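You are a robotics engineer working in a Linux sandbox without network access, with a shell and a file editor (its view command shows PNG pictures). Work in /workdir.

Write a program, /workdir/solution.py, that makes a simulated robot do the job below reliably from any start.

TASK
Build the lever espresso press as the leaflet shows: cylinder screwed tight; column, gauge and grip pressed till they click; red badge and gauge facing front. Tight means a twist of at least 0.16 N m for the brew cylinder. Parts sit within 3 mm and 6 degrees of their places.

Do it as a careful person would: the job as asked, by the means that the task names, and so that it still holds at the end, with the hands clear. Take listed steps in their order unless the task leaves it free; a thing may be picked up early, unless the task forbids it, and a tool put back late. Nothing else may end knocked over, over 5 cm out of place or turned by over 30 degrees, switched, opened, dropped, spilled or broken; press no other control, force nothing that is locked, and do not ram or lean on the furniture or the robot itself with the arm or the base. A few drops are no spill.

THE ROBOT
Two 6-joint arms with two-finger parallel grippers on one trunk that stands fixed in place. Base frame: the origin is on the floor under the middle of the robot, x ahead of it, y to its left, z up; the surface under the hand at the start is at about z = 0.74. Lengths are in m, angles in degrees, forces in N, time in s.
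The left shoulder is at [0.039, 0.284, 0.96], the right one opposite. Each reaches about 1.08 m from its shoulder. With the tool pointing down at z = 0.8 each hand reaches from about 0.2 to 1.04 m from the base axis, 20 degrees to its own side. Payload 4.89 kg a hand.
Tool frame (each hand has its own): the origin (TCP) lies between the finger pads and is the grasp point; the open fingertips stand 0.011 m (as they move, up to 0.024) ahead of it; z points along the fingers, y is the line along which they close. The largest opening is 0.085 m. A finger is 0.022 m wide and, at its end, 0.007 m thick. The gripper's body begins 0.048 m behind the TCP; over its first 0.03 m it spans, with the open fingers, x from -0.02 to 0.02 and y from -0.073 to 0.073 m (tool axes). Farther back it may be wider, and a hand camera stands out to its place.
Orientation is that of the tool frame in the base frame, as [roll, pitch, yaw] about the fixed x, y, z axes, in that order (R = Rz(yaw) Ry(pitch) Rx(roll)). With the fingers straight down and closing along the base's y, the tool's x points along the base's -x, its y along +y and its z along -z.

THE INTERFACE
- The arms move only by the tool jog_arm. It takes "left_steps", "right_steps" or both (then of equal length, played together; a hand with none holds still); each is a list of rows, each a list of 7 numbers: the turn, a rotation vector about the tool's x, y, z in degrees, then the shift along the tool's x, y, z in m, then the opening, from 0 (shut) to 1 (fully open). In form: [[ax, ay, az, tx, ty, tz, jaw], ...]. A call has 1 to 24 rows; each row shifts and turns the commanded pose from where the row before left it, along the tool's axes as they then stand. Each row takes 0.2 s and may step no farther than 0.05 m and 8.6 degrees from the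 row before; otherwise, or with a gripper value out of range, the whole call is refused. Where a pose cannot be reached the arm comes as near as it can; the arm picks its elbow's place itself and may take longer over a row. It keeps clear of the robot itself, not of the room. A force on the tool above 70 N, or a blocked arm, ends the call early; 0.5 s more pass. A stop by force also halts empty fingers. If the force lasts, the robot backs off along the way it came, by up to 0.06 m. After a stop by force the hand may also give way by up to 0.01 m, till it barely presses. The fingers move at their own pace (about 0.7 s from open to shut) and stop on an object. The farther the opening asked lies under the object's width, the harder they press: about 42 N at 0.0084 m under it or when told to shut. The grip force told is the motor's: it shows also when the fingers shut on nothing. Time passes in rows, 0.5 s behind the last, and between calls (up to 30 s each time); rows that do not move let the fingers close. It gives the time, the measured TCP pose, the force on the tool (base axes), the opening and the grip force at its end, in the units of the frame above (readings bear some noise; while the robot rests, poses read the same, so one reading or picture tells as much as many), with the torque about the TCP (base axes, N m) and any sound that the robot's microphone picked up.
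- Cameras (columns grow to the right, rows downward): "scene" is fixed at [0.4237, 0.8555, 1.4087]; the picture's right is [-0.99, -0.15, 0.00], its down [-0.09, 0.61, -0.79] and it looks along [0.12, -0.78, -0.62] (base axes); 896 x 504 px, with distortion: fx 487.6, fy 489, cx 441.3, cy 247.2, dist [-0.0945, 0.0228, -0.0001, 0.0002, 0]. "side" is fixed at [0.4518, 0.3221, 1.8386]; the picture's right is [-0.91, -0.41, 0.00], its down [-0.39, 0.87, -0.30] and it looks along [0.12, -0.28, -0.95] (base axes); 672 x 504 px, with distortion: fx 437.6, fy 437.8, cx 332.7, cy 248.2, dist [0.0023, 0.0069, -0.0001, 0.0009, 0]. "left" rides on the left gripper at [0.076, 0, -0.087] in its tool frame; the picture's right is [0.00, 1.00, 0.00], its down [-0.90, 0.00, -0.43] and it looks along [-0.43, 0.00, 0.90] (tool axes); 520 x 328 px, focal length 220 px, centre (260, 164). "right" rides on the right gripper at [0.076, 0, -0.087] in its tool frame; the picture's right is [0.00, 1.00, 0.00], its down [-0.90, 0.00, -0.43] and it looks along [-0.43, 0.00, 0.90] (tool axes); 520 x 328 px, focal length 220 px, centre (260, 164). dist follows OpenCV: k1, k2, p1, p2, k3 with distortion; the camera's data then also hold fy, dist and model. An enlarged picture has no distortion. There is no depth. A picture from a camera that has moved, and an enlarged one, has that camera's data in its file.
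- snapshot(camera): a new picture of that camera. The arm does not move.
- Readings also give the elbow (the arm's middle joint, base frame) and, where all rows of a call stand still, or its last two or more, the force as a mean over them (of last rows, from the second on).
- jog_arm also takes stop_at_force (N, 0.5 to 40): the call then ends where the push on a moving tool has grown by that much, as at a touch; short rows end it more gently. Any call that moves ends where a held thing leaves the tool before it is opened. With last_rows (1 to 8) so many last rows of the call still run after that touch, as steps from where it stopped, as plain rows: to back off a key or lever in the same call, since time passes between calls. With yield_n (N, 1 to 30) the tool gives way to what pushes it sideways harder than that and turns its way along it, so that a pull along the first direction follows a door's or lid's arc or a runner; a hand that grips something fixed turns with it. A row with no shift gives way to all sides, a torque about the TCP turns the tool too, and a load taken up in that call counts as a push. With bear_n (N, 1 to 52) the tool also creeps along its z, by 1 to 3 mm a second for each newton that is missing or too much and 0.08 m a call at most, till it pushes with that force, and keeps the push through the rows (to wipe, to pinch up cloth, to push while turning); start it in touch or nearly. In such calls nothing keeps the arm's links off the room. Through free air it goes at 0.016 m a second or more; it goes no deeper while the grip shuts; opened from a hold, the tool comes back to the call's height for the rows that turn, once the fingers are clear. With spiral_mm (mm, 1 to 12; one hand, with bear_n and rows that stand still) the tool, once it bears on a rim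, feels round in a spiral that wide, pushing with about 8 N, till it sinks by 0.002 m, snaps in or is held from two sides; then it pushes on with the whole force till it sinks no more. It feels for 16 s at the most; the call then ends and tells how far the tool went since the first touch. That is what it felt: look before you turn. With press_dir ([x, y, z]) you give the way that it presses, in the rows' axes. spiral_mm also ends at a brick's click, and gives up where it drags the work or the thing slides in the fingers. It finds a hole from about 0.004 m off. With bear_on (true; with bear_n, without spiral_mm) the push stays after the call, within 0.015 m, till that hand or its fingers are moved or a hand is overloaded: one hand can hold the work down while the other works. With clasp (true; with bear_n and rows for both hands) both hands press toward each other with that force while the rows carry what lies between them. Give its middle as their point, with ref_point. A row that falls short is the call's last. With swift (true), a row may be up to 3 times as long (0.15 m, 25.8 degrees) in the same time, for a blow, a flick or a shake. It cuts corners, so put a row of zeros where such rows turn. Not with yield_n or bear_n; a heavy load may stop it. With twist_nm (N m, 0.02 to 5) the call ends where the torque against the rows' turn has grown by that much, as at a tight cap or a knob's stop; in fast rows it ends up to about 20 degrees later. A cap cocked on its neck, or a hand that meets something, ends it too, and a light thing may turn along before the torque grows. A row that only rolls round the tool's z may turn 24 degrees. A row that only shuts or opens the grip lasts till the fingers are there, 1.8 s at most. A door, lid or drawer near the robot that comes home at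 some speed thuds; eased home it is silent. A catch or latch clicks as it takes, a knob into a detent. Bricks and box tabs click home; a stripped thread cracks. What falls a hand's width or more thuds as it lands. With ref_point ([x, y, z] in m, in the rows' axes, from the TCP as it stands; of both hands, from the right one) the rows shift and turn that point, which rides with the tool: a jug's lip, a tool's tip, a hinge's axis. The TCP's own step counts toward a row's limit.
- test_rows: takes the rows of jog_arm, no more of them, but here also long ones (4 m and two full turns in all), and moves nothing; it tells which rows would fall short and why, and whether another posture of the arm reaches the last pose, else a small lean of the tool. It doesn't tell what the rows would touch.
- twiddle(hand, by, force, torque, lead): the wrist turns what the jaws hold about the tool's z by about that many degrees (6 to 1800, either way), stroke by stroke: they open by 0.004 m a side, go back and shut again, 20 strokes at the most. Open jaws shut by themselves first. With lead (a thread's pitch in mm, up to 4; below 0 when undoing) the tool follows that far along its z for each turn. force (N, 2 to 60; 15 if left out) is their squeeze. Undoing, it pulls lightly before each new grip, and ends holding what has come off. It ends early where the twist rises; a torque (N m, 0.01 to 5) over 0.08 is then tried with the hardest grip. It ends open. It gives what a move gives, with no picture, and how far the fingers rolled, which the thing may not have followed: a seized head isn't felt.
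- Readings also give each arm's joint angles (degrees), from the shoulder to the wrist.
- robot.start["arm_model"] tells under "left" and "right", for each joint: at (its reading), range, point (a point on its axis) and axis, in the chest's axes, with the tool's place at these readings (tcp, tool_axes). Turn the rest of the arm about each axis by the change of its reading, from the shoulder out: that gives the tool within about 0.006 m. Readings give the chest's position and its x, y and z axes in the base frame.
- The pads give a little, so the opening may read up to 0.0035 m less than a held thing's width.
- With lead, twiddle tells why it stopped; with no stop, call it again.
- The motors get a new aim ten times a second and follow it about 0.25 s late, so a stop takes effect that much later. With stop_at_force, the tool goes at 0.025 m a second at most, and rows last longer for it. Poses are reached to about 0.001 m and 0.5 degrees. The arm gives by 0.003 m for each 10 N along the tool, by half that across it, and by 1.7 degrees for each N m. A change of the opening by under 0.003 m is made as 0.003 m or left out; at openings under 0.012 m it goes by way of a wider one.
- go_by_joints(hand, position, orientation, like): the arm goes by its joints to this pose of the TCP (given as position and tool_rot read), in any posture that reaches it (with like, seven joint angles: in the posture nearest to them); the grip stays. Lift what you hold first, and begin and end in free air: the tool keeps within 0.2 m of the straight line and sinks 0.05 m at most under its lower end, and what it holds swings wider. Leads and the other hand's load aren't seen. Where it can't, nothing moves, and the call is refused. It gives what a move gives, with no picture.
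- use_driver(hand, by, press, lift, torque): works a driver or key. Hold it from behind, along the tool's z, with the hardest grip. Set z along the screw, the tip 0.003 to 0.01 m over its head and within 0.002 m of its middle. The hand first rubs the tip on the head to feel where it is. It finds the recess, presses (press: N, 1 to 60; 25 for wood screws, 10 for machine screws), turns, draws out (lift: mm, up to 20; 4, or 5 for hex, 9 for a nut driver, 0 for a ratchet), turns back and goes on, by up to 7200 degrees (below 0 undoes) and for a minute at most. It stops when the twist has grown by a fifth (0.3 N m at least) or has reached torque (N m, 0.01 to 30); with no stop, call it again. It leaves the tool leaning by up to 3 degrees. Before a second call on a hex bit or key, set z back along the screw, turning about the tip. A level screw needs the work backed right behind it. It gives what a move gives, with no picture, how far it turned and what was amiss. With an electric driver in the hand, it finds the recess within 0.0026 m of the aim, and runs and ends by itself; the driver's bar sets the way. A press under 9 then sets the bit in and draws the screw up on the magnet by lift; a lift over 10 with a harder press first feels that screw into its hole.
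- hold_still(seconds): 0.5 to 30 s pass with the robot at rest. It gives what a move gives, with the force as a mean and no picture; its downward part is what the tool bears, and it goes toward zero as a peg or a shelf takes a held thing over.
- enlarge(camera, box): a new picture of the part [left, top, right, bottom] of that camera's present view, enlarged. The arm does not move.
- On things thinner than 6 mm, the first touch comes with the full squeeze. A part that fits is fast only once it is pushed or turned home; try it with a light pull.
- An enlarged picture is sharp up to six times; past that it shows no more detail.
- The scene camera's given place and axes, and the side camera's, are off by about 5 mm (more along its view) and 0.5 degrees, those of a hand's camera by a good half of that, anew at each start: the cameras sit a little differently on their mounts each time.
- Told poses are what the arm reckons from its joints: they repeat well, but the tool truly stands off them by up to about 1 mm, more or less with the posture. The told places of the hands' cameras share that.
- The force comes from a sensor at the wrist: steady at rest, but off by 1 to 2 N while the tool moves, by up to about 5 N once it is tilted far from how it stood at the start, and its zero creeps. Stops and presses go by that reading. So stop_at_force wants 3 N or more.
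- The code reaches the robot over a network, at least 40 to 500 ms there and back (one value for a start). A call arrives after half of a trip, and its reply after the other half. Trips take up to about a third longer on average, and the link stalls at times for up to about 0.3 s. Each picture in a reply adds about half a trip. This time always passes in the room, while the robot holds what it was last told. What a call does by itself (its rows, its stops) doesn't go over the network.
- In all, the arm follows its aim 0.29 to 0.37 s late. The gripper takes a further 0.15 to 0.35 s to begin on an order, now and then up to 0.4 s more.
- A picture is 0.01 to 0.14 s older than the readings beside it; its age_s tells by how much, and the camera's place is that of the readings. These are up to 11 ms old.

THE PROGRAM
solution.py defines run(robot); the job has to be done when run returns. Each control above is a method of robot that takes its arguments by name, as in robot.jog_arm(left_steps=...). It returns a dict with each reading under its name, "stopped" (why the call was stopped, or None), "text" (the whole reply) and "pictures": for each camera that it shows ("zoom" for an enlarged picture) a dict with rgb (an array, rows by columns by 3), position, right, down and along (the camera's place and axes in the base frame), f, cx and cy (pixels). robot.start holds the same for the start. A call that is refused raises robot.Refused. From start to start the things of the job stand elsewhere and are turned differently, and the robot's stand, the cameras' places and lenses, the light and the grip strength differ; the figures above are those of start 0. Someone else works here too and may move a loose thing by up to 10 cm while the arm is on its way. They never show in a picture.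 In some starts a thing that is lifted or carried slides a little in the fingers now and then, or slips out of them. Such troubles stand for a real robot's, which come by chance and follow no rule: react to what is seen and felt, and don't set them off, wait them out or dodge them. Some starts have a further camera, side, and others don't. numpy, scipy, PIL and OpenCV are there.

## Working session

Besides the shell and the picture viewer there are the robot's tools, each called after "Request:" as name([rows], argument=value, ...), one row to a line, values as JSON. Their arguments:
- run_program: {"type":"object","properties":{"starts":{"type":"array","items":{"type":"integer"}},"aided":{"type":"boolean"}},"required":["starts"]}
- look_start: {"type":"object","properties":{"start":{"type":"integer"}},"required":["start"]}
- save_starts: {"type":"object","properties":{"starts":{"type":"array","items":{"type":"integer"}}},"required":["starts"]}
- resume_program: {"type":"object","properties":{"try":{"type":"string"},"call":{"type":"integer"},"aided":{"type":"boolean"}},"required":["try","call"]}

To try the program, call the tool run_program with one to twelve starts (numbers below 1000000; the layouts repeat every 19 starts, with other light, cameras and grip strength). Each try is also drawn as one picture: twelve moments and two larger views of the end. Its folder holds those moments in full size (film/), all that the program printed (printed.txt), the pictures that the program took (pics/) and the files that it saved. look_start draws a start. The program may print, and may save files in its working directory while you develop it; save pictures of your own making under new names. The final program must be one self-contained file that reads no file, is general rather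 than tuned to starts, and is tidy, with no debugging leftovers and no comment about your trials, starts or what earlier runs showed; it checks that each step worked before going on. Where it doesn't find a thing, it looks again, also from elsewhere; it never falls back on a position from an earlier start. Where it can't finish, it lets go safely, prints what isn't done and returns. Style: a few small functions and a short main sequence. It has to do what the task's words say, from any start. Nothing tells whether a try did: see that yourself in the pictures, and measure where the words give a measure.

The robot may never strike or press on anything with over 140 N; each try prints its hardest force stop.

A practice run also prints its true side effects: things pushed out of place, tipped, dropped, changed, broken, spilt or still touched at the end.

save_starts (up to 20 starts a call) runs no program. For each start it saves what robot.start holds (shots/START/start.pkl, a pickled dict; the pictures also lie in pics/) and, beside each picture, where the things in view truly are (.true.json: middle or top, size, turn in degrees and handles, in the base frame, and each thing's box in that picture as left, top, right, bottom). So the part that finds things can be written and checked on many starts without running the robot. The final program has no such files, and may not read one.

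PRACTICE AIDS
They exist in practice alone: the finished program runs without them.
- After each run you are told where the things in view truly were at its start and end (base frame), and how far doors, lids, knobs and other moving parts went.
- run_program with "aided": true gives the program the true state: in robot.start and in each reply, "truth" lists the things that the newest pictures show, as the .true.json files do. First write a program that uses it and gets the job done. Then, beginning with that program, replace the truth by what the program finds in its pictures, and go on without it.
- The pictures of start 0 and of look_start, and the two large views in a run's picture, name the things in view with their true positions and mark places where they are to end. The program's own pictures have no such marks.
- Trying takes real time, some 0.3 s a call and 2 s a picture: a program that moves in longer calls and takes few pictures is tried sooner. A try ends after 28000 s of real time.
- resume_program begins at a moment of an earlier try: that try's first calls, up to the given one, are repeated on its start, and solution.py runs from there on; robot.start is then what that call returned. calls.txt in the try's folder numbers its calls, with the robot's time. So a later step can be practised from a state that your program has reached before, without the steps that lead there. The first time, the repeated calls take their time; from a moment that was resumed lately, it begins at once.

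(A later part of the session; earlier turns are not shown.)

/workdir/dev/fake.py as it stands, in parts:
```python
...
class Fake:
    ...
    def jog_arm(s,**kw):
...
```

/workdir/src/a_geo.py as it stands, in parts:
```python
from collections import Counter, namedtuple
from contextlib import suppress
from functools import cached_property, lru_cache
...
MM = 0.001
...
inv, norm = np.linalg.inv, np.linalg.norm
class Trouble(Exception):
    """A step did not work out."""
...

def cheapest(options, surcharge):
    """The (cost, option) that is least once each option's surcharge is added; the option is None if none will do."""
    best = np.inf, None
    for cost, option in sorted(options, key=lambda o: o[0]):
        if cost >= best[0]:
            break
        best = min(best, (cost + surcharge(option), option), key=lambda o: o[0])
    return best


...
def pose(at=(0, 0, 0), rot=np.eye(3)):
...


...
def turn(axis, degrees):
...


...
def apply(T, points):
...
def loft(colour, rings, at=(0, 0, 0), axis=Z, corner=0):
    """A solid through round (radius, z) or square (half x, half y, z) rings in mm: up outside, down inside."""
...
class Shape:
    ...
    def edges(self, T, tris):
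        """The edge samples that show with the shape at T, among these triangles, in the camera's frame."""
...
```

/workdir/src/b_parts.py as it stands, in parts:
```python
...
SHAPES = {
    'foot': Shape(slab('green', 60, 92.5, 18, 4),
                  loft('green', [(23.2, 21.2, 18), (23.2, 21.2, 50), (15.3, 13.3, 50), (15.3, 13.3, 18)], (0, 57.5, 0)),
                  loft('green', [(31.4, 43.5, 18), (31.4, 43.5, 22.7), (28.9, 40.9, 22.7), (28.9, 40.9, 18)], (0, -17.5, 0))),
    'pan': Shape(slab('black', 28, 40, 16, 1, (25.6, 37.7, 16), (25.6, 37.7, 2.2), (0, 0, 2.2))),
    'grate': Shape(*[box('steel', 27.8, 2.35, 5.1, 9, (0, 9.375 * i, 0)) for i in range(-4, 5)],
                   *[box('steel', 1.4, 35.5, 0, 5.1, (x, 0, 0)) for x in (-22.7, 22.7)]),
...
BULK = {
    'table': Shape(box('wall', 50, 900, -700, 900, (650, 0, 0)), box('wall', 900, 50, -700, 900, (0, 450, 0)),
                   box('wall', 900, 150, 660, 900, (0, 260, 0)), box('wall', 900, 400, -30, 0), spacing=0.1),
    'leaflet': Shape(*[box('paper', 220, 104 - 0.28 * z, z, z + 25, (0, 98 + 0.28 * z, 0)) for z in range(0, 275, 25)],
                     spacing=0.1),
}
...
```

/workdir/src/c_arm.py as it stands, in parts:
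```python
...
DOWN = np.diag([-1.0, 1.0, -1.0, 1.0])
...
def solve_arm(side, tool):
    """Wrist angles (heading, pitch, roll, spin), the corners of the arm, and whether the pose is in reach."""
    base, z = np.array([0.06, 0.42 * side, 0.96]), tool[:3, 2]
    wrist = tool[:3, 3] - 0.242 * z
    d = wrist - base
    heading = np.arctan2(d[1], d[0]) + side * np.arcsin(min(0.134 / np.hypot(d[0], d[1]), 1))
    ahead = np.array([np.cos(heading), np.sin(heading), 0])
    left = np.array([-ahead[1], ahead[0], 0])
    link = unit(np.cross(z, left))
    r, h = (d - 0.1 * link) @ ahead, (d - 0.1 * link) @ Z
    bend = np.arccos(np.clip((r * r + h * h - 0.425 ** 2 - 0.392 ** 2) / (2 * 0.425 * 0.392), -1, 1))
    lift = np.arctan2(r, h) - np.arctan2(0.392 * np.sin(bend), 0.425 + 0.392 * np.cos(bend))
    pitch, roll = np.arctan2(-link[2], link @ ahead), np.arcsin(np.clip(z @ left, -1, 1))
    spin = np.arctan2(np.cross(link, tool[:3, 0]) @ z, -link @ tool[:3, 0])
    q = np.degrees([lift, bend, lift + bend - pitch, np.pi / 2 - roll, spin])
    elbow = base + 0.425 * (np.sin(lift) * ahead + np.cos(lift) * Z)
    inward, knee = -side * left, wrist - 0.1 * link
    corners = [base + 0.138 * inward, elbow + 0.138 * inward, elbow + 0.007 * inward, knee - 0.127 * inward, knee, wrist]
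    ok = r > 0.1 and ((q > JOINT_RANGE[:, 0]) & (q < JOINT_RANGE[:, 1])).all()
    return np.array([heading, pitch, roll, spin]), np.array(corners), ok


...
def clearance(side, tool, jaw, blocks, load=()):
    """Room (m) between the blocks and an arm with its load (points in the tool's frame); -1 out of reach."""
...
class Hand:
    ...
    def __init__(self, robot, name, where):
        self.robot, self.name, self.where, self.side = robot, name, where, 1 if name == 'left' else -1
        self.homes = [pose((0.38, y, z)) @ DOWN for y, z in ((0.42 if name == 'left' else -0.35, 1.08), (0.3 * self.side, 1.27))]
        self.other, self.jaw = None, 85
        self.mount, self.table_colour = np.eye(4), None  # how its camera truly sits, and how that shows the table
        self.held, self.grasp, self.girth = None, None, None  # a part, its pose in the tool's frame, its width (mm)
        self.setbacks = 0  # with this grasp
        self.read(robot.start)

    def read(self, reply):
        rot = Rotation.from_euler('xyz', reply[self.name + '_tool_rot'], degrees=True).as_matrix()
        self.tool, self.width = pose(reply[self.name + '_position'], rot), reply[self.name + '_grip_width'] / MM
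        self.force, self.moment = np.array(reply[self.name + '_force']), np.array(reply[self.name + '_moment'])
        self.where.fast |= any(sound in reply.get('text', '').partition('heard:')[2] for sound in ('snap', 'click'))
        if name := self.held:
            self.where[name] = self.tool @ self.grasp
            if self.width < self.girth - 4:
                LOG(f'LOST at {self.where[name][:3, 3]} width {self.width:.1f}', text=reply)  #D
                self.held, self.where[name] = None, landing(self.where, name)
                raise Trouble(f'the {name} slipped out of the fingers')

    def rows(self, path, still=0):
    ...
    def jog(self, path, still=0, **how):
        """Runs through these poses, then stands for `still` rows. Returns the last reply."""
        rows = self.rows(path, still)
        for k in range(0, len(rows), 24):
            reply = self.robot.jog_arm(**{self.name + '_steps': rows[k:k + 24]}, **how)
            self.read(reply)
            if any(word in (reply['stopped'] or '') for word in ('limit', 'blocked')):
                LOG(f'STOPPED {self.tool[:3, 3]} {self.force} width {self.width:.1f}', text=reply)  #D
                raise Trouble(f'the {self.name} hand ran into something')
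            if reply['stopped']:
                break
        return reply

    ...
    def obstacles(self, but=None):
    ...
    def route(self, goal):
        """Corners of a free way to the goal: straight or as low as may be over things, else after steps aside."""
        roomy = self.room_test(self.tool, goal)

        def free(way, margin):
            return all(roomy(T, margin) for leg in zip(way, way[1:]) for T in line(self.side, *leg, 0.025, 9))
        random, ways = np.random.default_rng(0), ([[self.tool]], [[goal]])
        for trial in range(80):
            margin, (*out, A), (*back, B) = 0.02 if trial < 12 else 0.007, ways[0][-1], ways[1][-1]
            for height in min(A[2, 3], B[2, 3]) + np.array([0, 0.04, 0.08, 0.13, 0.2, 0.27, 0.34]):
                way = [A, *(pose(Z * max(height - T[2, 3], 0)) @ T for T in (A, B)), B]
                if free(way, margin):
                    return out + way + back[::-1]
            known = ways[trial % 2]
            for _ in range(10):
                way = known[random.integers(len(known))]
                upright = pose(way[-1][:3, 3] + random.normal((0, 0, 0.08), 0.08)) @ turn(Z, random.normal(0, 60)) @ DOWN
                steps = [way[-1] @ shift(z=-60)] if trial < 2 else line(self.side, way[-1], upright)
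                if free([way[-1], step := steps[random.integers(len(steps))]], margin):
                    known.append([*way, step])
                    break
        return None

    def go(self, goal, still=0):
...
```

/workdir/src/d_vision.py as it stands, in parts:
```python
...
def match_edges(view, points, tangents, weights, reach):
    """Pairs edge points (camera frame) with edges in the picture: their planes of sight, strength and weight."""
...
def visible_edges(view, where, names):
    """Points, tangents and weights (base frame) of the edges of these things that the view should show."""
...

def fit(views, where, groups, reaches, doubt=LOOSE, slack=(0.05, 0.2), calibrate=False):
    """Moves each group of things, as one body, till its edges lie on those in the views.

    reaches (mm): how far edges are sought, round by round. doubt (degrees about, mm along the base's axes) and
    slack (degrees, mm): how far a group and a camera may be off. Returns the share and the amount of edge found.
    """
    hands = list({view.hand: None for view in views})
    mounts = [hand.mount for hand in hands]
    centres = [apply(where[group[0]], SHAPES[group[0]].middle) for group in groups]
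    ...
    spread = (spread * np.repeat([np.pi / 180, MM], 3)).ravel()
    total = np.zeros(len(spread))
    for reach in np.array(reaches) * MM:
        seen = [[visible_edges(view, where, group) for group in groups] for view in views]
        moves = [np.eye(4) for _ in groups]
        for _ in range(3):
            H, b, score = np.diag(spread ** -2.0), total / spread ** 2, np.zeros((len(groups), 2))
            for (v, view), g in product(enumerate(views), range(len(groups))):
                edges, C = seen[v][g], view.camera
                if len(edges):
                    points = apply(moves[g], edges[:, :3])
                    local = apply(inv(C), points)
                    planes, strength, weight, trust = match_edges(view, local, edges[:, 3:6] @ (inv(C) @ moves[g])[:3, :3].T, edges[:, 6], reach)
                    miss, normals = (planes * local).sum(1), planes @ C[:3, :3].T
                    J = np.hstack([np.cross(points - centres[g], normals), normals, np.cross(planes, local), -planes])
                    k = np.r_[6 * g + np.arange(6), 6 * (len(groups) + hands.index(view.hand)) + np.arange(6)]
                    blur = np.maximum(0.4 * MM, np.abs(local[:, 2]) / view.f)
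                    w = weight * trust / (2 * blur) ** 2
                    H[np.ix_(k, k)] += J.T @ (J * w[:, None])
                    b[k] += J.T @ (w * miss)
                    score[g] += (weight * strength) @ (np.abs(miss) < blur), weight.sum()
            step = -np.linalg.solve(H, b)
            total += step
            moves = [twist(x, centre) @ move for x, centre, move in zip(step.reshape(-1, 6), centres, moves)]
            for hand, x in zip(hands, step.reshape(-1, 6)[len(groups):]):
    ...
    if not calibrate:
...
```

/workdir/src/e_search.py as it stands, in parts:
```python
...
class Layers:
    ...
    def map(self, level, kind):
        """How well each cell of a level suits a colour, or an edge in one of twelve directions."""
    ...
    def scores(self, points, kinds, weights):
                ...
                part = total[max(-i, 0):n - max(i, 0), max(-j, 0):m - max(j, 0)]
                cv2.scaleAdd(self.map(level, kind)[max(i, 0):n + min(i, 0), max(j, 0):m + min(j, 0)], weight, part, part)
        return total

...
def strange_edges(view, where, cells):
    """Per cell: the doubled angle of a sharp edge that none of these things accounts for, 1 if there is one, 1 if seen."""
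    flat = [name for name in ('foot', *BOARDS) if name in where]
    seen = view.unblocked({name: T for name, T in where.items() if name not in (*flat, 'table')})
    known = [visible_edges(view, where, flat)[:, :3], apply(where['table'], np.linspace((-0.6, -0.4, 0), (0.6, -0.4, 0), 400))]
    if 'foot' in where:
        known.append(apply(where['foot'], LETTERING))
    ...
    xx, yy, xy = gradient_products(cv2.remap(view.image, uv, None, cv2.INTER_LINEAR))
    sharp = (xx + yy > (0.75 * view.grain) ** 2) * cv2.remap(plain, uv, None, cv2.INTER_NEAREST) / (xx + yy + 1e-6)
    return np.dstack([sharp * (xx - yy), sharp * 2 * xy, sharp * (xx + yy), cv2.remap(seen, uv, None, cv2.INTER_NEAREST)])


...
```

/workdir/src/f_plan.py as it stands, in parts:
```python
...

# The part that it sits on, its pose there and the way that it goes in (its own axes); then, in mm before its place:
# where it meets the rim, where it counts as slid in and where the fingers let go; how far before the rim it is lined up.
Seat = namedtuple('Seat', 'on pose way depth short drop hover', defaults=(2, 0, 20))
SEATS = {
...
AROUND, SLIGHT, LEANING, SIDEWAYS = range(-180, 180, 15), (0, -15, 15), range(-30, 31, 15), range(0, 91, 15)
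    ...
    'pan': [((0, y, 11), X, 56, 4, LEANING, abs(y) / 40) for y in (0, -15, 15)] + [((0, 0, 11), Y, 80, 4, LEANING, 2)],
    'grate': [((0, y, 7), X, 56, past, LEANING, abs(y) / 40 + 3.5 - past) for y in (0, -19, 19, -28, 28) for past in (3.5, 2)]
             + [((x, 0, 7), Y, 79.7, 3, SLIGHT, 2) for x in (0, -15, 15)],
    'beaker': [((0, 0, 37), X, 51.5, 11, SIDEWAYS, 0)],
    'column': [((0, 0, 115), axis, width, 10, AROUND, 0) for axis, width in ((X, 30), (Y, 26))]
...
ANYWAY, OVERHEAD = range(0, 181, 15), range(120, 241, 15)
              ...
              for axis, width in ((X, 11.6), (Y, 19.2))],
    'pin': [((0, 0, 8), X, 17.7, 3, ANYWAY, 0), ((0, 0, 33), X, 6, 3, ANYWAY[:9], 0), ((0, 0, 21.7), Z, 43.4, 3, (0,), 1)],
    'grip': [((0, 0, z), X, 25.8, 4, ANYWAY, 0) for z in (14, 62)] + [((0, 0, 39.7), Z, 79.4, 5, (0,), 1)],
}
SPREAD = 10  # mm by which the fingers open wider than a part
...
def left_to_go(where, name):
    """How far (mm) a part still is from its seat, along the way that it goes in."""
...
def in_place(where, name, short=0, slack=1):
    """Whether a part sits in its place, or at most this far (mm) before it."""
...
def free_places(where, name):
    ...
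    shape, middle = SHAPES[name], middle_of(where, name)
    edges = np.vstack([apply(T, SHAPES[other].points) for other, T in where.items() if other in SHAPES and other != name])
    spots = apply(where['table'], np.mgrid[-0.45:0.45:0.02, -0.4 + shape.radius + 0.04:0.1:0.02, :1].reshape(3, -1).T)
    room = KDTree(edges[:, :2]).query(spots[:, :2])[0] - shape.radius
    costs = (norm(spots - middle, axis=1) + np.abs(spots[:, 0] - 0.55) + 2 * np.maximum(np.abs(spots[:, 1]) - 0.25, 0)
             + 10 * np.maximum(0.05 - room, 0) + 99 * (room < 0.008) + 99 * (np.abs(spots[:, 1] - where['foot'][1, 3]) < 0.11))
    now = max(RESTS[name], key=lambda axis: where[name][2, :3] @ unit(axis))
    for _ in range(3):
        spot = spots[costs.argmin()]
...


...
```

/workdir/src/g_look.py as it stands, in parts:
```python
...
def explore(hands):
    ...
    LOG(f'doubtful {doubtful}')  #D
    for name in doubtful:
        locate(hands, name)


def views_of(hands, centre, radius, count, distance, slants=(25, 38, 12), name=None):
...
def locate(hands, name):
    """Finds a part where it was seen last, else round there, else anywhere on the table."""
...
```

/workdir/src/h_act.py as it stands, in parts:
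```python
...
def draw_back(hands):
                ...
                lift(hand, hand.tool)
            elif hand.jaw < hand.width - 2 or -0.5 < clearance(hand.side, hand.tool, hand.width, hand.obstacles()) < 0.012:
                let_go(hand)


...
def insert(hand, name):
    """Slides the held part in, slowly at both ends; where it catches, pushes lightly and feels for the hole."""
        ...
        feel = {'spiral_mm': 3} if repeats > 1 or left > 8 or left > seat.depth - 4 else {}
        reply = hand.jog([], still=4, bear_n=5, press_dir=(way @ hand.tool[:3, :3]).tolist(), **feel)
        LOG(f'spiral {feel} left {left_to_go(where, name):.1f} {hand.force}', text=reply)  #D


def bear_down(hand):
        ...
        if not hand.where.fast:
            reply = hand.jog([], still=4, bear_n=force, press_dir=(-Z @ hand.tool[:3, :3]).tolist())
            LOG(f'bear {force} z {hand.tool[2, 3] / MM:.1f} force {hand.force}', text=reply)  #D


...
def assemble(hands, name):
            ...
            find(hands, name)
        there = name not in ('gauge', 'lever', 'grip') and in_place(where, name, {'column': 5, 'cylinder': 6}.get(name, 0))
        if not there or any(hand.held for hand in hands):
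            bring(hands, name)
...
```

```bash
cd /workdir && cat dev/sub.py && cp -r src bak/src_pre_tidy && cat > /tmp/tidy.py <<'EOF'
import sys; sys.path.insert(0,'/workdir/dev')
def sub(f,a,b):
    p='/workdir/src/'+f; s=open(p).read(); assert s.count(a)==1,(f,a,s.count(a)); open(p,'w').write(s.replace(a,b))
sub('a_geo.py','from collections import Counter, namedtuple\n','''"""Builds the lever espresso press, part by part in the leaflet's order.

The hand cameras find each part by fitting its shape to their pictures. A planner picks the hand and the hold, and
passes the part to the other hand where it has to be turned over. Each part is lined up by sight, slid in by feel,
pressed or screwed home, and looked at once more. After any trouble the step begins anew from what is seen then.
"""
from collections import Counter, namedtuple
''')
sub('b_parts.py','''                  loft('green', [(23.2, 21.2, 18), (23.2, 21.2, 50), (15.3, 13.3, 50), (15.3, 13.3, 18)], (0, 57.5, 0)),
                  loft('green', [(31.4, 43.5, 18), (31.4, 43.5, 22.7), (28.9, 40.9, 22.7), (28.9, 40.9, 18)], (0, -17.5, 0))),
''','''                  loft('green', [(23.2, 21.2, 18), (23.2, 21.2, 50), (15.3, 13.3, 50), (15.3, 13.3, 18)], (0, 57.5, 0)),
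                  loft('green', [(31.4, 43.5, 18), (31.4, 43.5, 22.7), (28.9, 40.9, 22.7), (28.9, 40.9, 18)],
                       (0, -17.5, 0))),
''')
sub('c_arm.py','''    corners = [base + 0.138 * inward, elbow + 0.138 * inward, elbow + 0.007 * inward, knee - 0.127 * inward, knee, wrist]
''','''    corners = [base + 0.138 * inward, elbow + 0.138 * inward, elbow + 0.007 * inward,
               knee - 0.127 * inward, knee, wrist]
''')
sub('c_arm.py','''        self.homes = [pose((0.38, y, z)) @ DOWN for y, z in ((0.42 if name == 'left' else -0.35, 1.08), (0.3 * self.side, 1.27))]
''','''        self.homes = [pose((0.38, y, z)) @ DOWN
                      for y, z in ((0.42 if name == 'left' else -0.35, 1.08), (0.3 * self.side, 1.27))]
''')
sub('c_arm.py','''        self.force, self.moment = np.array(reply[self.name + '_force']), np.array(reply[self.name + '_moment'])
''','''        self.force = np.array(reply[self.name + '_force'])
        self.moment = np.array(reply[self.name + '_moment'])  #D
''')
sub('c_arm.py','''                upright = pose(way[-1][:3, 3] + random.normal((0, 0, 0.08), 0.08)) @ turn(Z, random.normal(0, 60)) @ DOWN
''','''                place = way[-1][:3, 3] + random.normal((0, 0, 0.08), 0.08)
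                upright = pose(place) @ turn(Z, random.normal(0, 60)) @ DOWN
''')
sub('d_vision.py','''def fit(views, where,''','''def edge_equations(view, edges, move, centre, reach):
    """Least-squares terms for a step of a body about centre, and of the camera; the amount of edge found and sought."""
    C, points = view.camera, apply(move, edges[:, :3])
    local, tangents = apply(inv(C), points), edges[:, 3:6] @ (inv(C) @ move)[:3, :3].T
    planes, strength, weight, trust = match_edges(view, local, tangents, edges[:, 6], reach)
    miss, normals = (planes * local).sum(1), planes @ C[:3, :3].T
    J = np.hstack([np.cross(points - centre, normals), normals, np.cross(planes, local), -planes])
    blur = np.maximum(0.4 * MM, np.abs(local[:, 2]) / view.f)
    w = weight * trust / (2 * blur) ** 2
    return J.T @ (J * w[:, None]), J.T @ (w * miss), ((weight * strength) @ (np.abs(miss) < blur), weight.sum())


def fit(views, where,''')
s=open('/workdir/src/d_vision.py').read()
a=s.index('                edges, C = seen[v][g], view.camera\n'); b=s.index('            step = -np.linalg.solve(H, b)')
s=s[:a]+'''                if len(seen[v][g]):
                    k = np.r_[6 * g + np.arange(6), 6 * (len(groups) + hands.index(view.hand)) + np.arange(6)]
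                    curvature, slope, amounts = edge_equations(view, seen[v][g], moves[g], centres[g], reach)
                    H[np.ix_(k, k)] += curvature
                    b[k] += slope
                    score[g] += amounts
'''+s[b:]
open('/workdir/src/d_vision.py','w').write(s)
sub('e_search.py','''                cv2.scaleAdd(self.map(level, kind)[max(i, 0):n + min(i, 0), max(j, 0):m + min(j, 0)], weight, part, part)
''','''                shifted = self.map(level, kind)[max(i, 0):n + min(i, 0), max(j, 0):m + min(j, 0)]
                cv2.scaleAdd(shifted, weight, part, part)
''')
sub('e_search.py','''    """Per cell: the doubled angle of a sharp edge that none of these things accounts for, 1 if there is one, 1 if seen."""
''','''    """Per cell: the doubled angle of a sharp edge that none of these things explains, 1 if there is one, 1 if seen."""
''')
sub('e_search.py','''    known = [visible_edges(view, where, flat)[:, :3], apply(where['table'], np.linspace((-0.6, -0.4, 0), (0.6, -0.4, 0), 400))]
''','''    brink = apply(where['table'], np.linspace((-0.6, -0.4, 0), (0.6, -0.4, 0), 400))
    known = [visible_edges(view, where, flat)[:, :3], brink]
''')
sub('e_search.py','''    sharp = (xx + yy > (0.75 * view.grain) ** 2) * cv2.remap(plain, uv, None, cv2.INTER_NEAREST) / (xx + yy + 1e-6)
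    return np.dstack([sharp * (xx - yy), sharp * 2 * xy, sharp * (xx + yy), cv2.remap(seen, uv, None, cv2.INTER_NEAREST)])
''','''    plain, seen = (cv2.remap(mask, uv, None, cv2.INTER_NEAREST) for mask in (plain, seen))
    sharp = (xx + yy > (0.75 * view.grain) ** 2) * plain / (xx + yy + 1e-6)
    return np.dstack([sharp * (xx - yy), sharp * 2 * xy, sharp * (xx + yy), seen])
''')
sub('f_plan.py','''# The part that it sits on, its pose there and the way that it goes in (its own axes); then, in mm before its place:
# where it meets the rim, where it counts as slid in and where the fingers let go; how far before the rim it is lined up.
''','''# The part that it sits on, its pose there and the way that it goes in (its own axes).
# Then, in mm before its place: where it meets the rim, where it counts as slid in and where the fingers let go.
# Last, how far before the rim it is lined up.
''')
sub('f_plan.py','''    'grate': [((0, y, 7), X, 56, past, LEANING, abs(y) / 40 + 3.5 - past) for y in (0, -19, 19, -28, 28) for past in (3.5, 2)]
''','''    'grate': [((0, y, 7), X, 56, past, LEANING, abs(y) / 40 + 3.5 - past)
              for y in (0, -19, 19, -28, 28) for past in (3.5, 2)]
''')
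sub('f_plan.py','''    'pin': [((0, 0, 8), X, 17.7, 3, ANYWAY, 0), ((0, 0, 33), X, 6, 3, ANYWAY[:9], 0), ((0, 0, 21.7), Z, 43.4, 3, (0,), 1)],
''','''    'pin': [((0, 0, 8), X, 17.7, 3, ANYWAY, 0), ((0, 0, 33), X, 6, 3, ANYWAY[:9], 0),
            ((0, 0, 21.7), Z, 43.4, 3, (0,), 1)],
''')
sub('f_plan.py','''    edges = np.vstack([apply(T, SHAPES[other].points) for other, T in where.items() if other in SHAPES and other != name])
''','''    edges = np.vstack([apply(T, SHAPES[other].points) for other, T in where.items() if other not in (name, *BULK)])
''')
sub('f_plan.py','''             + 10 * np.maximum(0.05 - room, 0) + 99 * (room < 0.008) + 99 * (np.abs(spots[:, 1] - where['foot'][1, 3]) < 0.11))
''','''             + 10 * np.maximum(0.05 - room, 0) + 99 * (room < 0.008)
             + 99 * (np.abs(spots[:, 1] - where['foot'][1, 3]) < 0.11))
''')
sub('h_act.py','''            elif hand.jaw < hand.width - 2 or -0.5 < clearance(hand.side, hand.tool, hand.width, hand.obstacles()) < 0.012:
''','''            elif (hand.jaw < hand.width - 2
                  or -0.5 < clearance(hand.side, hand.tool, hand.width, hand.obstacles()) < 0.012):
''')
sub('h_act.py','''        there = name not in ('gauge', 'lever', 'grip') and in_place(where, name, {'column': 5, 'cylinder': 6}.get(name, 0))
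''','''        short = {'column': 5, 'cylinder': 6}.get(name, 0)
        there = name not in ('gauge', 'lever', 'grip') and in_place(where, name, short)
''')
sub('h_act.py','''        reply = hand.jog([], still=4, bear_n=5, press_dir=(way @ hand.tool[:3, :3]).tolist(), **feel)
        LOG(f'spiral {feel} left {left_to_go(where, name):.1f} {hand.force}', text=reply)  #D
''','''        hand.jog([], still=4, bear_n=5, press_dir=(way @ hand.tool[:3, :3]).tolist(), **feel)
        LOG(f'spiral {feel} left {left_to_go(where, name):.1f} {hand.force}')  #D
''')
sub('h_act.py','''            reply = hand.jog([], still=4, bear_n=force, press_dir=(-Z @ hand.tool[:3, :3]).tolist())
            LOG(f'bear {force} z {hand.tool[2, 3] / MM:.1f} force {hand.force}', text=reply)  #D
''','''            hand.jog([], still=4, bear_n=force, press_dir=(-Z @ hand.tool[:3, :3]).tolist())
            LOG(f'bear {force} z {hand.tool[2, 3] / MM:.1f} force {hand.force}')  #D
''')
EOF
python3 /tmp/tidy.py && bash dev/final.sh && python3 dev/lint.py && export OMP_NUM_THREADS=1 OPENBLAS_NUM_THREADS=1 && time python3 -c "import solution" && tail -60 solution.py && grep -n "#" solution.py | grep -v -- '-----'
```

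```text
def sub(path, old, new, count=1):
    s=open(path).read()
    assert old in s, (path, old)
    open(path,'w').write(s.replace(old,new,count))
def between(path, a, b, new):
    s=open(path).read(); i=s.index(a); j=s.index(b,i) if b else len(s)
    open(path,'w').write(s[:i]+new+s[j:])
1871 solution.py
long function fit 35
long function stand 30
long function meeting 27
long function plan 31
    where.built.append(name)
    where.fast = False


# ---------------------------------------------------------------- the job

def build_up_to(hands, last):
    """Does the steps that are open up to this one. After trouble it begins anew from what is seen then."""
    where, troubles = hands[0].where, []
    while len(troubles) < 10 and troubles.count(NotFound) < 3:
        try:
            if troubles:
                draw_back(hands)
            if troubles and where.built:
                locate_press(hands)
            for name in ORDER[:ORDER.index(last) + 1]:
                if name not in where.built:
                    assemble(hands, name)
            return
        except Trouble as trouble:
            print(f'Trouble: {trouble}.')
            troubles.append(type(trouble))
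    raise Trouble(f'gave up after {len(troubles)} tries')


def review_beaker(hands):
    """Looks again at the beaker, which only stands there, and opens its step anew if it has been knocked."""
    where = hands[0].where
    views = views_of(hands, middle_of(where, 'beaker'), 0.06, 2, 0.24, (70, 58), 'beaker')
    if views and not sits_right(views, where, 'beaker'):
        where.built.remove('beaker')


def clear_off(hands):
    """Puts down what is still held, and takes the hands away."""
    draw_back(hands)
    for hand in hands:
        with suppress(Trouble):
            if hand.held and not put_aside(hands, hand.held):
                hand.slide(pose(Z * (TABLE - hand.tool[2, 3])) @ hand.tool, step=0.01, stop_at_force=8)
                let_go(hand)
    for hand in hands:
        with suppress(Trouble):
            hand.park()


def run(robot):
    where = Scene()
    hands = Hand(robot, 'left', where), Hand(robot, 'right', where)
    hands[0].other, hands[1].other = hands[::-1]
    try:
        explore(hands)
        for name in ORDER:
            build_up_to(hands, name)
        review_beaker(hands)
        build_up_to(hands, ORDER[-1])
        print('The press is built.')
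    except (Trouble, robot.Refused) as trouble:
        print(f'Stopped: {trouble}. Not done: {", ".join(loose_parts(where)) or "the last look at the beaker"}.')
    clear_off(hands)
229:# What is only kept clear of: the table with the walls and shelf round it, and the leaning sheet.
236:BOARDS = ('frame board', 'lever board')  # from left to right
239:# Which of its axes may point up while a thing lies loose, in the order in which the things are sought.
244:# The dial and the badge: what tells the front of these two parts from their back.
248:LETTERING = np.linspace((-22, -77, 18), (22, -77, 18), 12) * MM  # on the foot
249:# Mean and spread of log(red / green), log(blue / green) and log brightness, against the table's.
282:CARRY = 0.025  # m a row, with a load
358:        self.built, self.fast = [], False  # the parts that are built in; whether the next has clicked or come tight
359:        self.tried = Counter()  # how often each hold has been used
370:        self.mount, self.table_colour = np.eye(4), None  # how its camera truly sits, and how that shows the table
371:        self.held, self.grasp, self.girth = None, None, None  # a part, its pose in the tool's frame, its width (mm)
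372:        self.setbacks = 0  # with this grasp
554:UPS = (X, X + Y, X - Y, Y, -Y)  # ways in which the bottom of a picture may point
577:    # The slide of the whole outline that meets the most edges tells each point where to look.
1062:# The part that it sits on, its pose there and the way that it goes in (its own axes).
1063:# Then, in mm before its place: where it meets the rim, where it counts as slid in and where the fingers let go.
1064:# Last, how far before the rim it is lined up.
1083:# A point between the pads (mm), the closing axis, the width there, how far the fingertips reach past the point,
1084:# the turns of the fingers about the closing axis away from the part's -z (degrees), and a cost.
1111:# Holds for a part that has come to lie wrong side up or hard by something; mostly the other hand then takes over.
1138:SPREAD = 10  # mm by which the fingers open wider than a part
1234:        self.least = -1.5 if seated and hand.held else 0.3  # mm of room; a measured grasp gets the benefit of the doubt
1289:# One hand's share in moving a part: its hold, and the tool's poses where it takes the part and where it leaves it.
1491:    if name == 'grip':  # the lever has play in its fork
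1659:            if name == 'pin' and 12 < left < 21:  # it is through the fork's cheek, so the lever lies amiss
1784:    if name == 'lever':  # against the back of the fork, where the holes meet
real	0m0.462s
user	0m0.346s
sys	0m0.053s
```

```bash
cd /workdir && cat > /tmp/tidy2.py <<'EOF'
def sub(f,a,b):
    p='/workdir/src/'+f; s=open(p).read(); assert s.count(a)==1,(f,a,s.count(a)); open(p,'w').write(s.replace(a,b))
sub('a_geo.py','''def cheapest(options''','''MISHAPS = Trouble, ValueError, IndexError  # the last two come of a picture that leaves nothing to fit


def cheapest(options''')
sub('c_arm.py','''            reply = self.robot.jog_arm(**{self.name + '_steps': rows[k:k + 24]}, **how)
''','''            try:
                reply = self.robot.jog_arm(**{self.name + '_steps': rows[k:k + 24]}, **how)
            except self.robot.Refused as refusal:
                raise Trouble(f'a move was refused ({refusal})') from None
''')
sub('g_look.py','''    for name in doubtful:
        locate(hands, name)
''','''    for name in doubtful:
        with suppress(*MISHAPS):  # it is sought again when its turn comes
            locate(hands, name)
''')
sub('i_main.py','''        except Trouble as trouble:
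            print(f'Trouble: {trouble}.')
''','''        except MISHAPS as trouble:
            if not isinstance(trouble, Trouble): traceback.print_exc()  #D
            print(f'Trouble: {trouble}.')
''')
sub('i_main.py','''    except (Trouble, robot.Refused) as trouble:
''','''    except (*MISHAPS, robot.Refused) as trouble:
''')
EOF
python3 /tmp/tidy2.py && cat dev/dbg.py | head -70 && bash dev/final.sh && python3 dev/lint.py && cp solution.py bak/final_035.py && cp -r src bak/src_035
```

```text
# ---- dev helpers
import pickle, time, os, traceback
np.set_printoptions(suppress=True,precision=2,linewidth=180)
TRUE={'foot':'press foot','pan':'drip pan','grate':'drip grate','beaker':'enamel beaker','column':'column','arm':'brew arm','basket':'press basket','plate':'shower plate','cylinder':'brew cylinder','sleeve':'heat sleeve','piston':'piston','gauge':'pressure gauge','lever':'lever','pin':'hinge pin','grip':'lever grip','frame board':'frame board','lever board':'lever board','leaflet':'press leaflet'}
NAME={v:k for k,v in TRUE.items()}
def from_truth(n,t):
    R=turn(Z,t['yaw'])@turn(X,t['tilt'])
    return pose(np.array(t['centre'])-R[:3,:3]@SHAPES[n].middle,R[:3,:3])
class Spy:
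    """records pictures + truth"""
    me=None
    def __init__(s,robot):
        s.robot=robot; s.start=robot.start; s.Refused=robot.Refused; s.truth={}; s.log=[]; s.state={}; s.tag='explore'; s.calls=0; s.scenes=[]; s.note(robot.start); Spy.me=s
    def note(s,r):
        for t in r.get('truth') or []:
            if t['name'] in NAME: s.truth[NAME[t['name']]]=t
        s.state.update({k:v for k,v in r.items() if k.startswith(('left_','right_','clock'))})
    def __getattr__(s,name):
        def call(**kw):
            s.calls+=1
            r=getattr(s.robot,name)(**kw); s.note(r)
            if name in('enlarge','snapshot'):
                s.log=s.log[-1:]; s.log.append(dict(tag=s.tag,hand=kw['camera'],picture=list(r['pictures'].values())[0],state=dict(s.state),truth={NAME[t['name']]:t for t in r.get('truth') or [] if t['name'] in NAME}))
            else:
                said=[l for l in r['text'].split('\n') if not l.startswith(('left_','right_','clock','chest')) and 'joints allow' not in l]
                if any(w in l for l in said for w in('sound','click','thud','crack','heard')): print(f'   [{s.calls}] SOUND',[l[:150] for l in said if 'heard' in l])
            return r
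        return call
def draw(view, where, names, scale=1, gamma=0.75):
    im = cv2.resize((255 * (view.rgb / 255.) ** gamma).astype(np.uint8), None, fx=scale, fy=scale, interpolation=cv2.INTER_CUBIC)
    if names:
        uv = (view.pixels(apply(inv(view.camera), visible_edges(view, where, names)[:, :3])) + 0.5) * scale - 0.5
        for u, v in uv:
            if abs(u) < 5000 and abs(v) < 5000: cv2.circle(im, (int(u * 16), int(v * 16)), 12, (255, 0, 255), -1, cv2.LINE_AA, 4)
    return im
def LOG(msg,views=(),names=(),before=None,text=None):
    s=Spy.me
    if s is None: return
    if views:
        where=views[0].hand.where; n=names[0]
        s.scenes.append(dict(tag=s.tag,msg=msg,call=s.calls,names=list(names),built=list(where.built),where=dict(where),truth=dict(s.truth),views=[dict(hand=v.hand.name,rgb=v.rgb,f=v.f,centre=v.centre,told=v.told,mount=v.hand.mount,grippers=[(g.width,T) for g,T in v.grippers],table_colour=v.hand.table_colour) for v in views]))
        if before is not None:
            D=inv(before)@where[n]
            msg+=f' moved {apply(D,SHAPES[n].middle)*1000-SHAPES[n].middle*1000} {Rotation.from_matrix(D[:3,:3]).as_rotvec(degrees=True)}'
        if n in s.truth and s.log and n in s.log[-1]['truth']: msg+=f' vs truth {np.round((apply(where[n],SHAPES[n].middle)-s.truth[n]["centre"])*1000,1)} tilt {s.truth[n]["tilt"]}'
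        cv2.imwrite(f'v{s.calls:04d}_{s.tag}_{msg.split()[0]}.jpg',np.hstack([draw(v,where,[m for m in names if m in where]) for v in views[:3]])[...,::-1])
    if text: msg+=' '+' | '.join(l.split('; the commanded')[0].replace('the force on the tool changed by as much as was asked','force') for l in text['text'].split('\n') if l and not l.startswith(('left_','right_','clock','chest')) and 'joints allow' not in l)[:200]
    print(f'[{s.calls}] {s.tag}: {msg}',flush=True)
def two_hands(robot):
    where=Scene()
    L,R=Hand(robot,'left',where),Hand(robot,'right',where); L.other,R.other=R,L
    return where,L,R
def replay(log):
    class Rb: start=log[0]['state']
    where,L,R=two_hands(Rb); views=[]
    for e in log:
        L.read(e['state']); R.read(e['state'])
        v=View(e['picture'],L if e['hand']=='left' else R); v.tag=e['tag']; v.truth=e['truth']; views.append(v)
    return where,L,R,views
KEEP=('jaw','mount','held','grasp','girth','table_colour','tool','width','force')
def save(hands,label):
    s=Spy.me; s.tag=label; pickle.dump((s.calls,dict(hands[0].where),[{k:getattr(h,k) for k in KEEP} for h in hands],s.state,s.truth),open(f'state_{label}.pkl','wb'))
    print(f'[{s.calls}] == {label} clock {s.state["clock"]:.0f} cpu {time.process_time():.0f}',flush=True)
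def resume(hands):
    import base64
    robot=Spy.me; calls,w,hs,state,truth=pickle.loads(base64.b64decode(BLOB)); robot.calls=calls; robot.state=dict(state); robot.truth=truth
    hands[0].where.update(w)
    for h,d in zip(hands,hs): h.__dict__.update(d)
1878 solution.py
long function fit 35
long function stand 30
long function meeting 27
long function plan 31
```

Request:
run_program(starts=[50,51,52], aided=false)

```text
start 50: the program ran to its end; ended at 1906 s after 860 calls; force stops 0; side effects: none; picture: runs/035_start50/film.png
truly, at the start (base frame, m): press foot middle [0.595, 0.087, 0.765], turned 84.0 degrees; drip pan middle [0.427, 0.447, 0.757], turned -148.0 degrees; drip grate middle [0.361, 0.346, 0.753], turned 101.0 degrees; enamel beaker middle [0.384, 0.218, 0.774], turned -43.0 degrees; brew arm middle [0.548, 0.298, 0.766], turned -158.0 degrees; press basket middle [0.386, -0.177, 0.762], turned -29.0 degrees; shower plate middle [0.443, -0.277, 0.753], turned -101.0 degrees; heat sleeve middle [0.519, -0.108, 0.763], turned -133.0 degrees; piston middle [0.509, -0.279, 0.782], turned -179.0 degrees; lever middle [0.593, -0.227, 0.759], turned 0.0 degrees; hinge pin middle [0.647, -0.3, 0.758], turned -180.0 degrees; column middle [0.535, 0.434, 0.765], turned 138.0 degrees; brew cylinder middle [0.428, -0.359, 0.777], turned 94.0 degrees; pressure gauge middle [0.498, -0.343, 0.758], turned 154.0 degrees; lever grip middle [0.646, -0.179, 0.762], turned 0.0 degrees; lever board middle [0.536, -0.243, 0.749], turned -90.0 degrees
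truly, at the end (base frame, m): press foot middle [0.538, 0.04, 0.765], turned -90.0 degrees; drip pan middle [0.521, 0.041, 0.766], turned -90.0 degrees; drip grate middle [0.52, 0.04, 0.773], turned 91.0 degrees; enamel beaker middle [0.521, 0.04, 0.803], turned -67.0 degrees; brew arm middle [0.551, 0.024, 0.869], turned -90.0 degrees; press basket middle [0.521, 0.04, 0.858], turned -17.0 degrees; shower plate middle [0.521, 0.04, 0.873], turned -95.0 degrees; heat sleeve middle [0.519, 0.041, 0.897], turned -121.0 degrees; piston middle [0.519, 0.041, 0.911], turned 34.0 degrees; lever middle [0.527, 0.04, 0.953], turned -90.0 degrees; hinge pin middle [0.596, 0.031, 0.955], turned 170.0 degrees; column middle [0.595, 0.041, 0.863], turned -90.0 degrees; brew cylinder middle [0.52, 0.041, 0.893], turned -34.0 degrees; pressure gauge middle [0.52, -0.015, 0.892], turned -90.0 degrees; lever grip middle [0.446, 0.04, 0.951], turned -90.0 degrees; frame board middle [0.473, 0.323, 0.757], turned -99.0 degrees
Trouble: the foot slipped out of the fingers.
Trouble: the piston slipped out of the fingers.
The press is built.

start 51: the program ran to its end; ended at 2275 s after 951 calls; force stops 0; side effects: none; picture: runs/035_start51/film.png
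truly, at the start (base frame, m): press foot middle [0.602, -0.01, 0.765], turned 78.0 degrees; drip pan middle [0.487, 0.411, 0.757], turned 104.0 degrees; drip grate middle [0.517, 0.258, 0.753], turned -45.0 degrees; enamel beaker middle [0.629, 0.348, 0.774], turned 22.0 degrees; brew arm middle [0.689, 0.177, 0.766], turned 5.0 degrees; press basket middle [0.609, -0.163, 0.764], turned 105.0 degrees; shower plate middle [0.512, -0.209, 0.753], turned 79.0 degrees; heat sleeve middle [0.604, -0.263, 0.764], turned -175.0 degrees; piston middle [0.637, -0.449, 0.754], turned 163.0 degrees; lever middle [0.673, -0.232, 0.759], turned -4.0 degrees; hinge pin middle [0.72, -0.31, 0.758], turned 176.0 degrees; column middle [0.682, 0.423, 0.766], turned 97.0 degrees; brew cylinder middle [0.507, -0.297, 0.777], turned 33.0 degrees; pressure gauge middle [0.763, -0.368, 0.753], turned -162.0 degrees; lever grip middle [0.73, -0.189, 0.762], turned -4.0 degrees; lever board middle [0.614, -0.243, 0.749], turned -94.0 degrees
truly, at the end (base frame, m): press foot middle [0.534, 0.031, 0.765], turned -91.0 degrees; drip pan middle [0.516, 0.032, 0.766], turned 89.0 degrees; drip grate middle [0.515, 0.032, 0.773], turned -91.0 degrees; enamel beaker middle [0.515, 0.032, 0.803], turned -1.0 degrees; brew arm middle [0.548, 0.014, 0.869], turned -90.0 degrees; press basket middle [0.516, 0.031, 0.858], turned 130.0 degrees; shower plate middle [0.516, 0.03, 0.873], turned 82.0 degrees; heat sleeve middle [0.516, 0.031, 0.897], turned -151.0 degrees; piston middle [0.515, 0.031, 0.911], turned 160.0 degrees; lever middle [0.523, 0.031, 0.953], turned -91.0 degrees; hinge pin middle [0.592, 0.021, 0.955], turned 169.0 degrees; column middle [0.592, 0.03, 0.863], turned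 -90.0 degrees; brew cylinder middle [0.516, 0.031, 0.893], turned -113.0 degrees; pressure gauge middle [0.516, -0.025, 0.892], turned -90.0 degrees; lever grip middle [0.442, 0.032, 0.951], turned -90.0 degrees; lever board middle [0.614, -0.243, 0.749], turned -94.0 degrees
Trouble: the beaker slipped out of the fingers.
Trouble: the lever does not sit right.
The press is built.

start 52: the program ran to its end; ended at 2001 s after 797 calls; force stops 0; side effects: none; picture: runs/035_start52/film.png
truly, at the start (base frame, m): press foot middle [0.577, 0.017, 0.765], turned 106.0 degrees; drip pan middle [0.503, 0.446, 0.757], turned -120.0 degrees; drip grate middle [0.472, 0.334, 0.753], turned -90.0 degrees; enamel beaker middle [0.491, 0.233, 0.774], turned 116.0 degrees; brew arm middle [0.616, 0.284, 0.766], turned -90.0 degrees; press basket middle [0.42, -0.124, 0.76], turned -94.0 degrees; shower plate middle [0.422, -0.2, 0.753], turned 81.0 degrees; heat sleeve middle [0.551, -0.189, 0.764], turned -93.0 degrees; piston middle [0.567, -0.3, 0.782], turned -131.0 degrees; lever middle [0.615, -0.265, 0.759], turned -3.0 degrees; hinge pin middle [0.663, -0.342, 0.758], turned 177.0 degrees; column middle [0.689, 0.383, 0.766], turned -175.0 degrees; brew cylinder middle [0.427, -0.349, 0.777], turned -32.0 degrees; pressure gauge middle [0.511, -0.36, 0.758], turned -171.0 degrees; lever grip middle [0.67, -0.221, 0.762], turned -3.0 degrees; frame board middle [0.557, 0.335, 0.757], turned -90.0 degrees
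truly, at the end (base frame, m): press foot middle [0.548, 0.029, 0.765], turned -90.0 degrees; drip pan middle [0.53, 0.029, 0.766], turned -90.0 degrees; drip grate middle [0.529, 0.03, 0.773], turned -90.0 degrees; enamel beaker middle [0.529, 0.03, 0.803], turned 98.0 degrees; brew arm middle [0.562, 0.013, 0.869], turned -90.0 degrees; press basket middle [0.531, 0.029, 0.858], turned -95.0 degrees; shower plate middle [0.53, 0.03, 0.873], turned 95.0 degrees; heat sleeve middle [0.53, 0.028, 0.897], turned -75.0 degrees; piston middle [0.53, 0.028, 0.911], turned -95.0 degrees; lever middle [0.537, 0.029, 0.953], turned -90.0 degrees; hinge pin middle [0.606, 0.019, 0.955], turned 170.0 degrees; column middle [0.606, 0.029, 0.863], turned -90.0 degrees; brew cylinder middle [0.53, 0.029, 0.893], turned -164.0 degrees; pressure gauge middle [0.531, -0.027, 0.892], turned -90.0 degrees; lever grip middle [0.456, 0.029, 0.951], turned -89.0 degrees; lever board middle [0.556, -0.278, 0.749], turned -93.0 degrees
The press is built.
```

View /workdir/runs/035_start50/film.png

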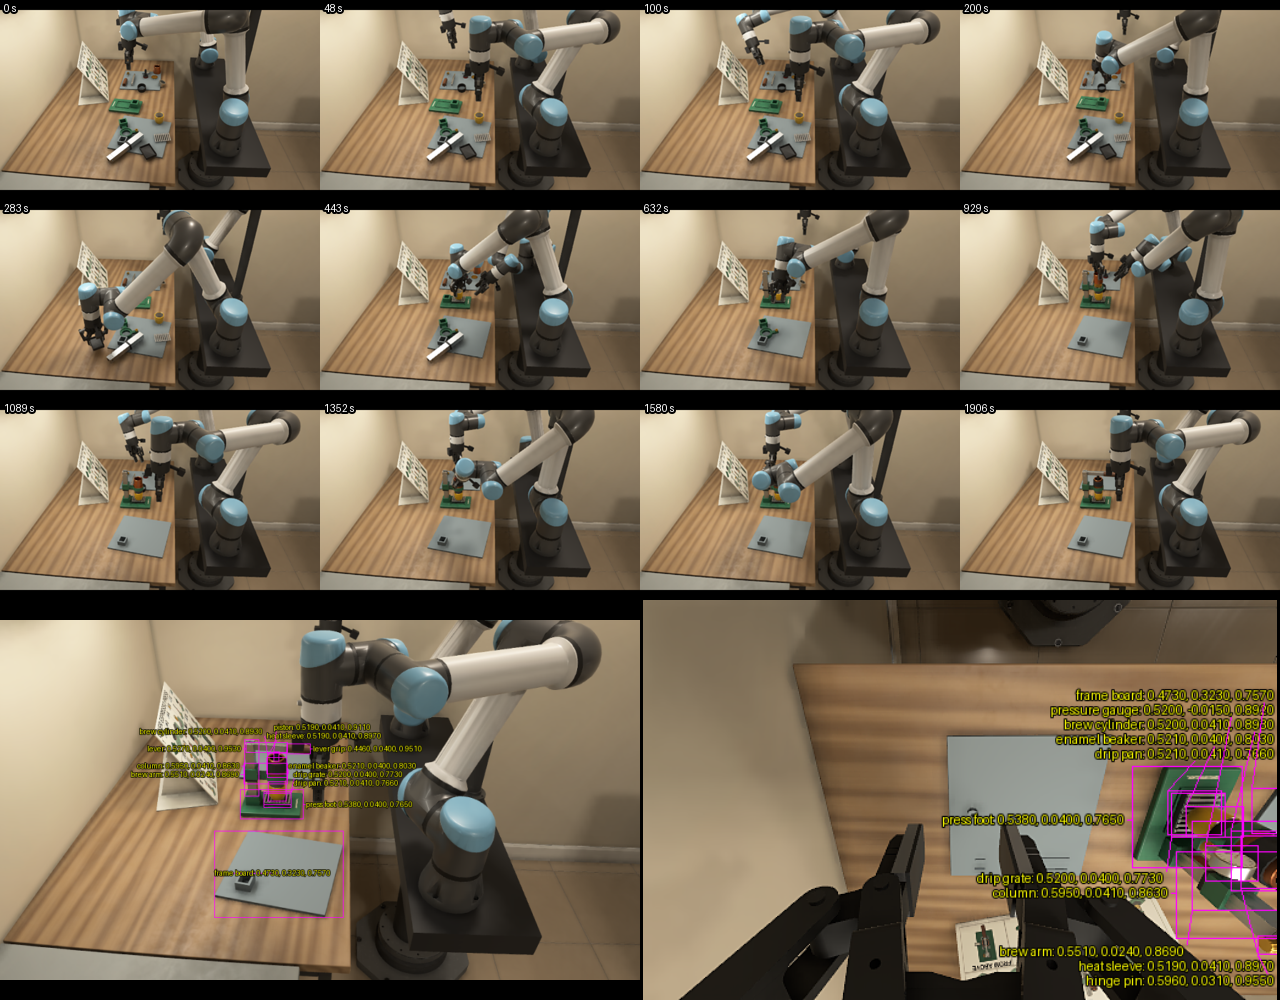

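```bash
cd /workdir; ls runs/035_start50 runs/035_start50/film; head -c 1200 runs/035_start50/calls.txt; grep -c . runs/035_start50/calls.txt; grep -i -n "heard\|torque" runs/035_start5?/calls.txt | cut -c1-220 | head -40
```

```text
runs/035_start50:
calls.txt
film
film.png
pics
printed.txt
solution.py

runs/035_start50/film:
00_0s.png
01_48s.png
02_100s.png
03_200s.png
04_283s.png
05_443s.png
06_632s.png
07_929s.png
08_1089s.png
09_1352s.png
10_1580s.png
11_1906s.png
1 2.2 s jog_arm
2 5.6 s jog_arm
3 7.5 s jog_arm
4 7.7 s enlarge
5 10.1 s jog_arm
6 10.3 s enlarge
7 12.7 s jog_arm
8 12.9 s enlarge
9 15.1 s jog_arm
10 15.3 s enlarge
11 18.1 s jog_arm
12 18.3 s enlarge
13 20.5 s jog_arm
14 20.7 s enlarge
15 23.1 s jog_arm
16 23.3 s enlarge
17 25.9 s jog_arm
18 26.1 s enlarge
19 30.1 s jog_arm
20 31.9 s jog_arm
21 32.2 s enlarge
22 34.8 s jog_arm
23 35.0 s enlarge
24 37.4 s jog_arm
25 37.6 s enlarge
26 39.8 s jog_arm
27 40.0 s enlarge
28 42.8 s jog_arm
29 43.1 s enlarge
30 45.2 s jog_arm
31 45.4 s enlarge
32 48.0 s jog_arm
33 48.2 s enlarge
34 50.9 s jog_arm
35 51.2 s enlarge
36 54.8 s jog_arm
37 67.7 s jog_arm
38 69.4 s jog_arm
39 69.6 s enlarge
40 73.6 s jog_arm
41 73.8 s enlarge
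42 78.0 s jog_arm
43 78.3 s enlarge
44 83.1 s jog_arm
45 83.4 s enlarge
46 87.1 s jog_arm
47 91.0 s jog_arm
48 91.3 s enlarge
49 95.7 s jog_arm
50 96.0 s enlarge
51 100.0 s jog_arm
52 100.2 s enlarge
53 106.1 s jog_arm
54 107.7 s jog_arm
55 108.0 s enlarge
56 113.8 s jog_arm
57 115.3 s jog_arm
58 148.5 s jog_arm
59 148.8 s enlarge
60 153.3 s jog_arm
61 153.6 s enlarge
62 158.5 s jog_arm
63 162.7 s jog_arm
64 163.0 s enlarge
65 166.7 s jog_arm
66 166.9 s enlarge
67 172.1 860
```

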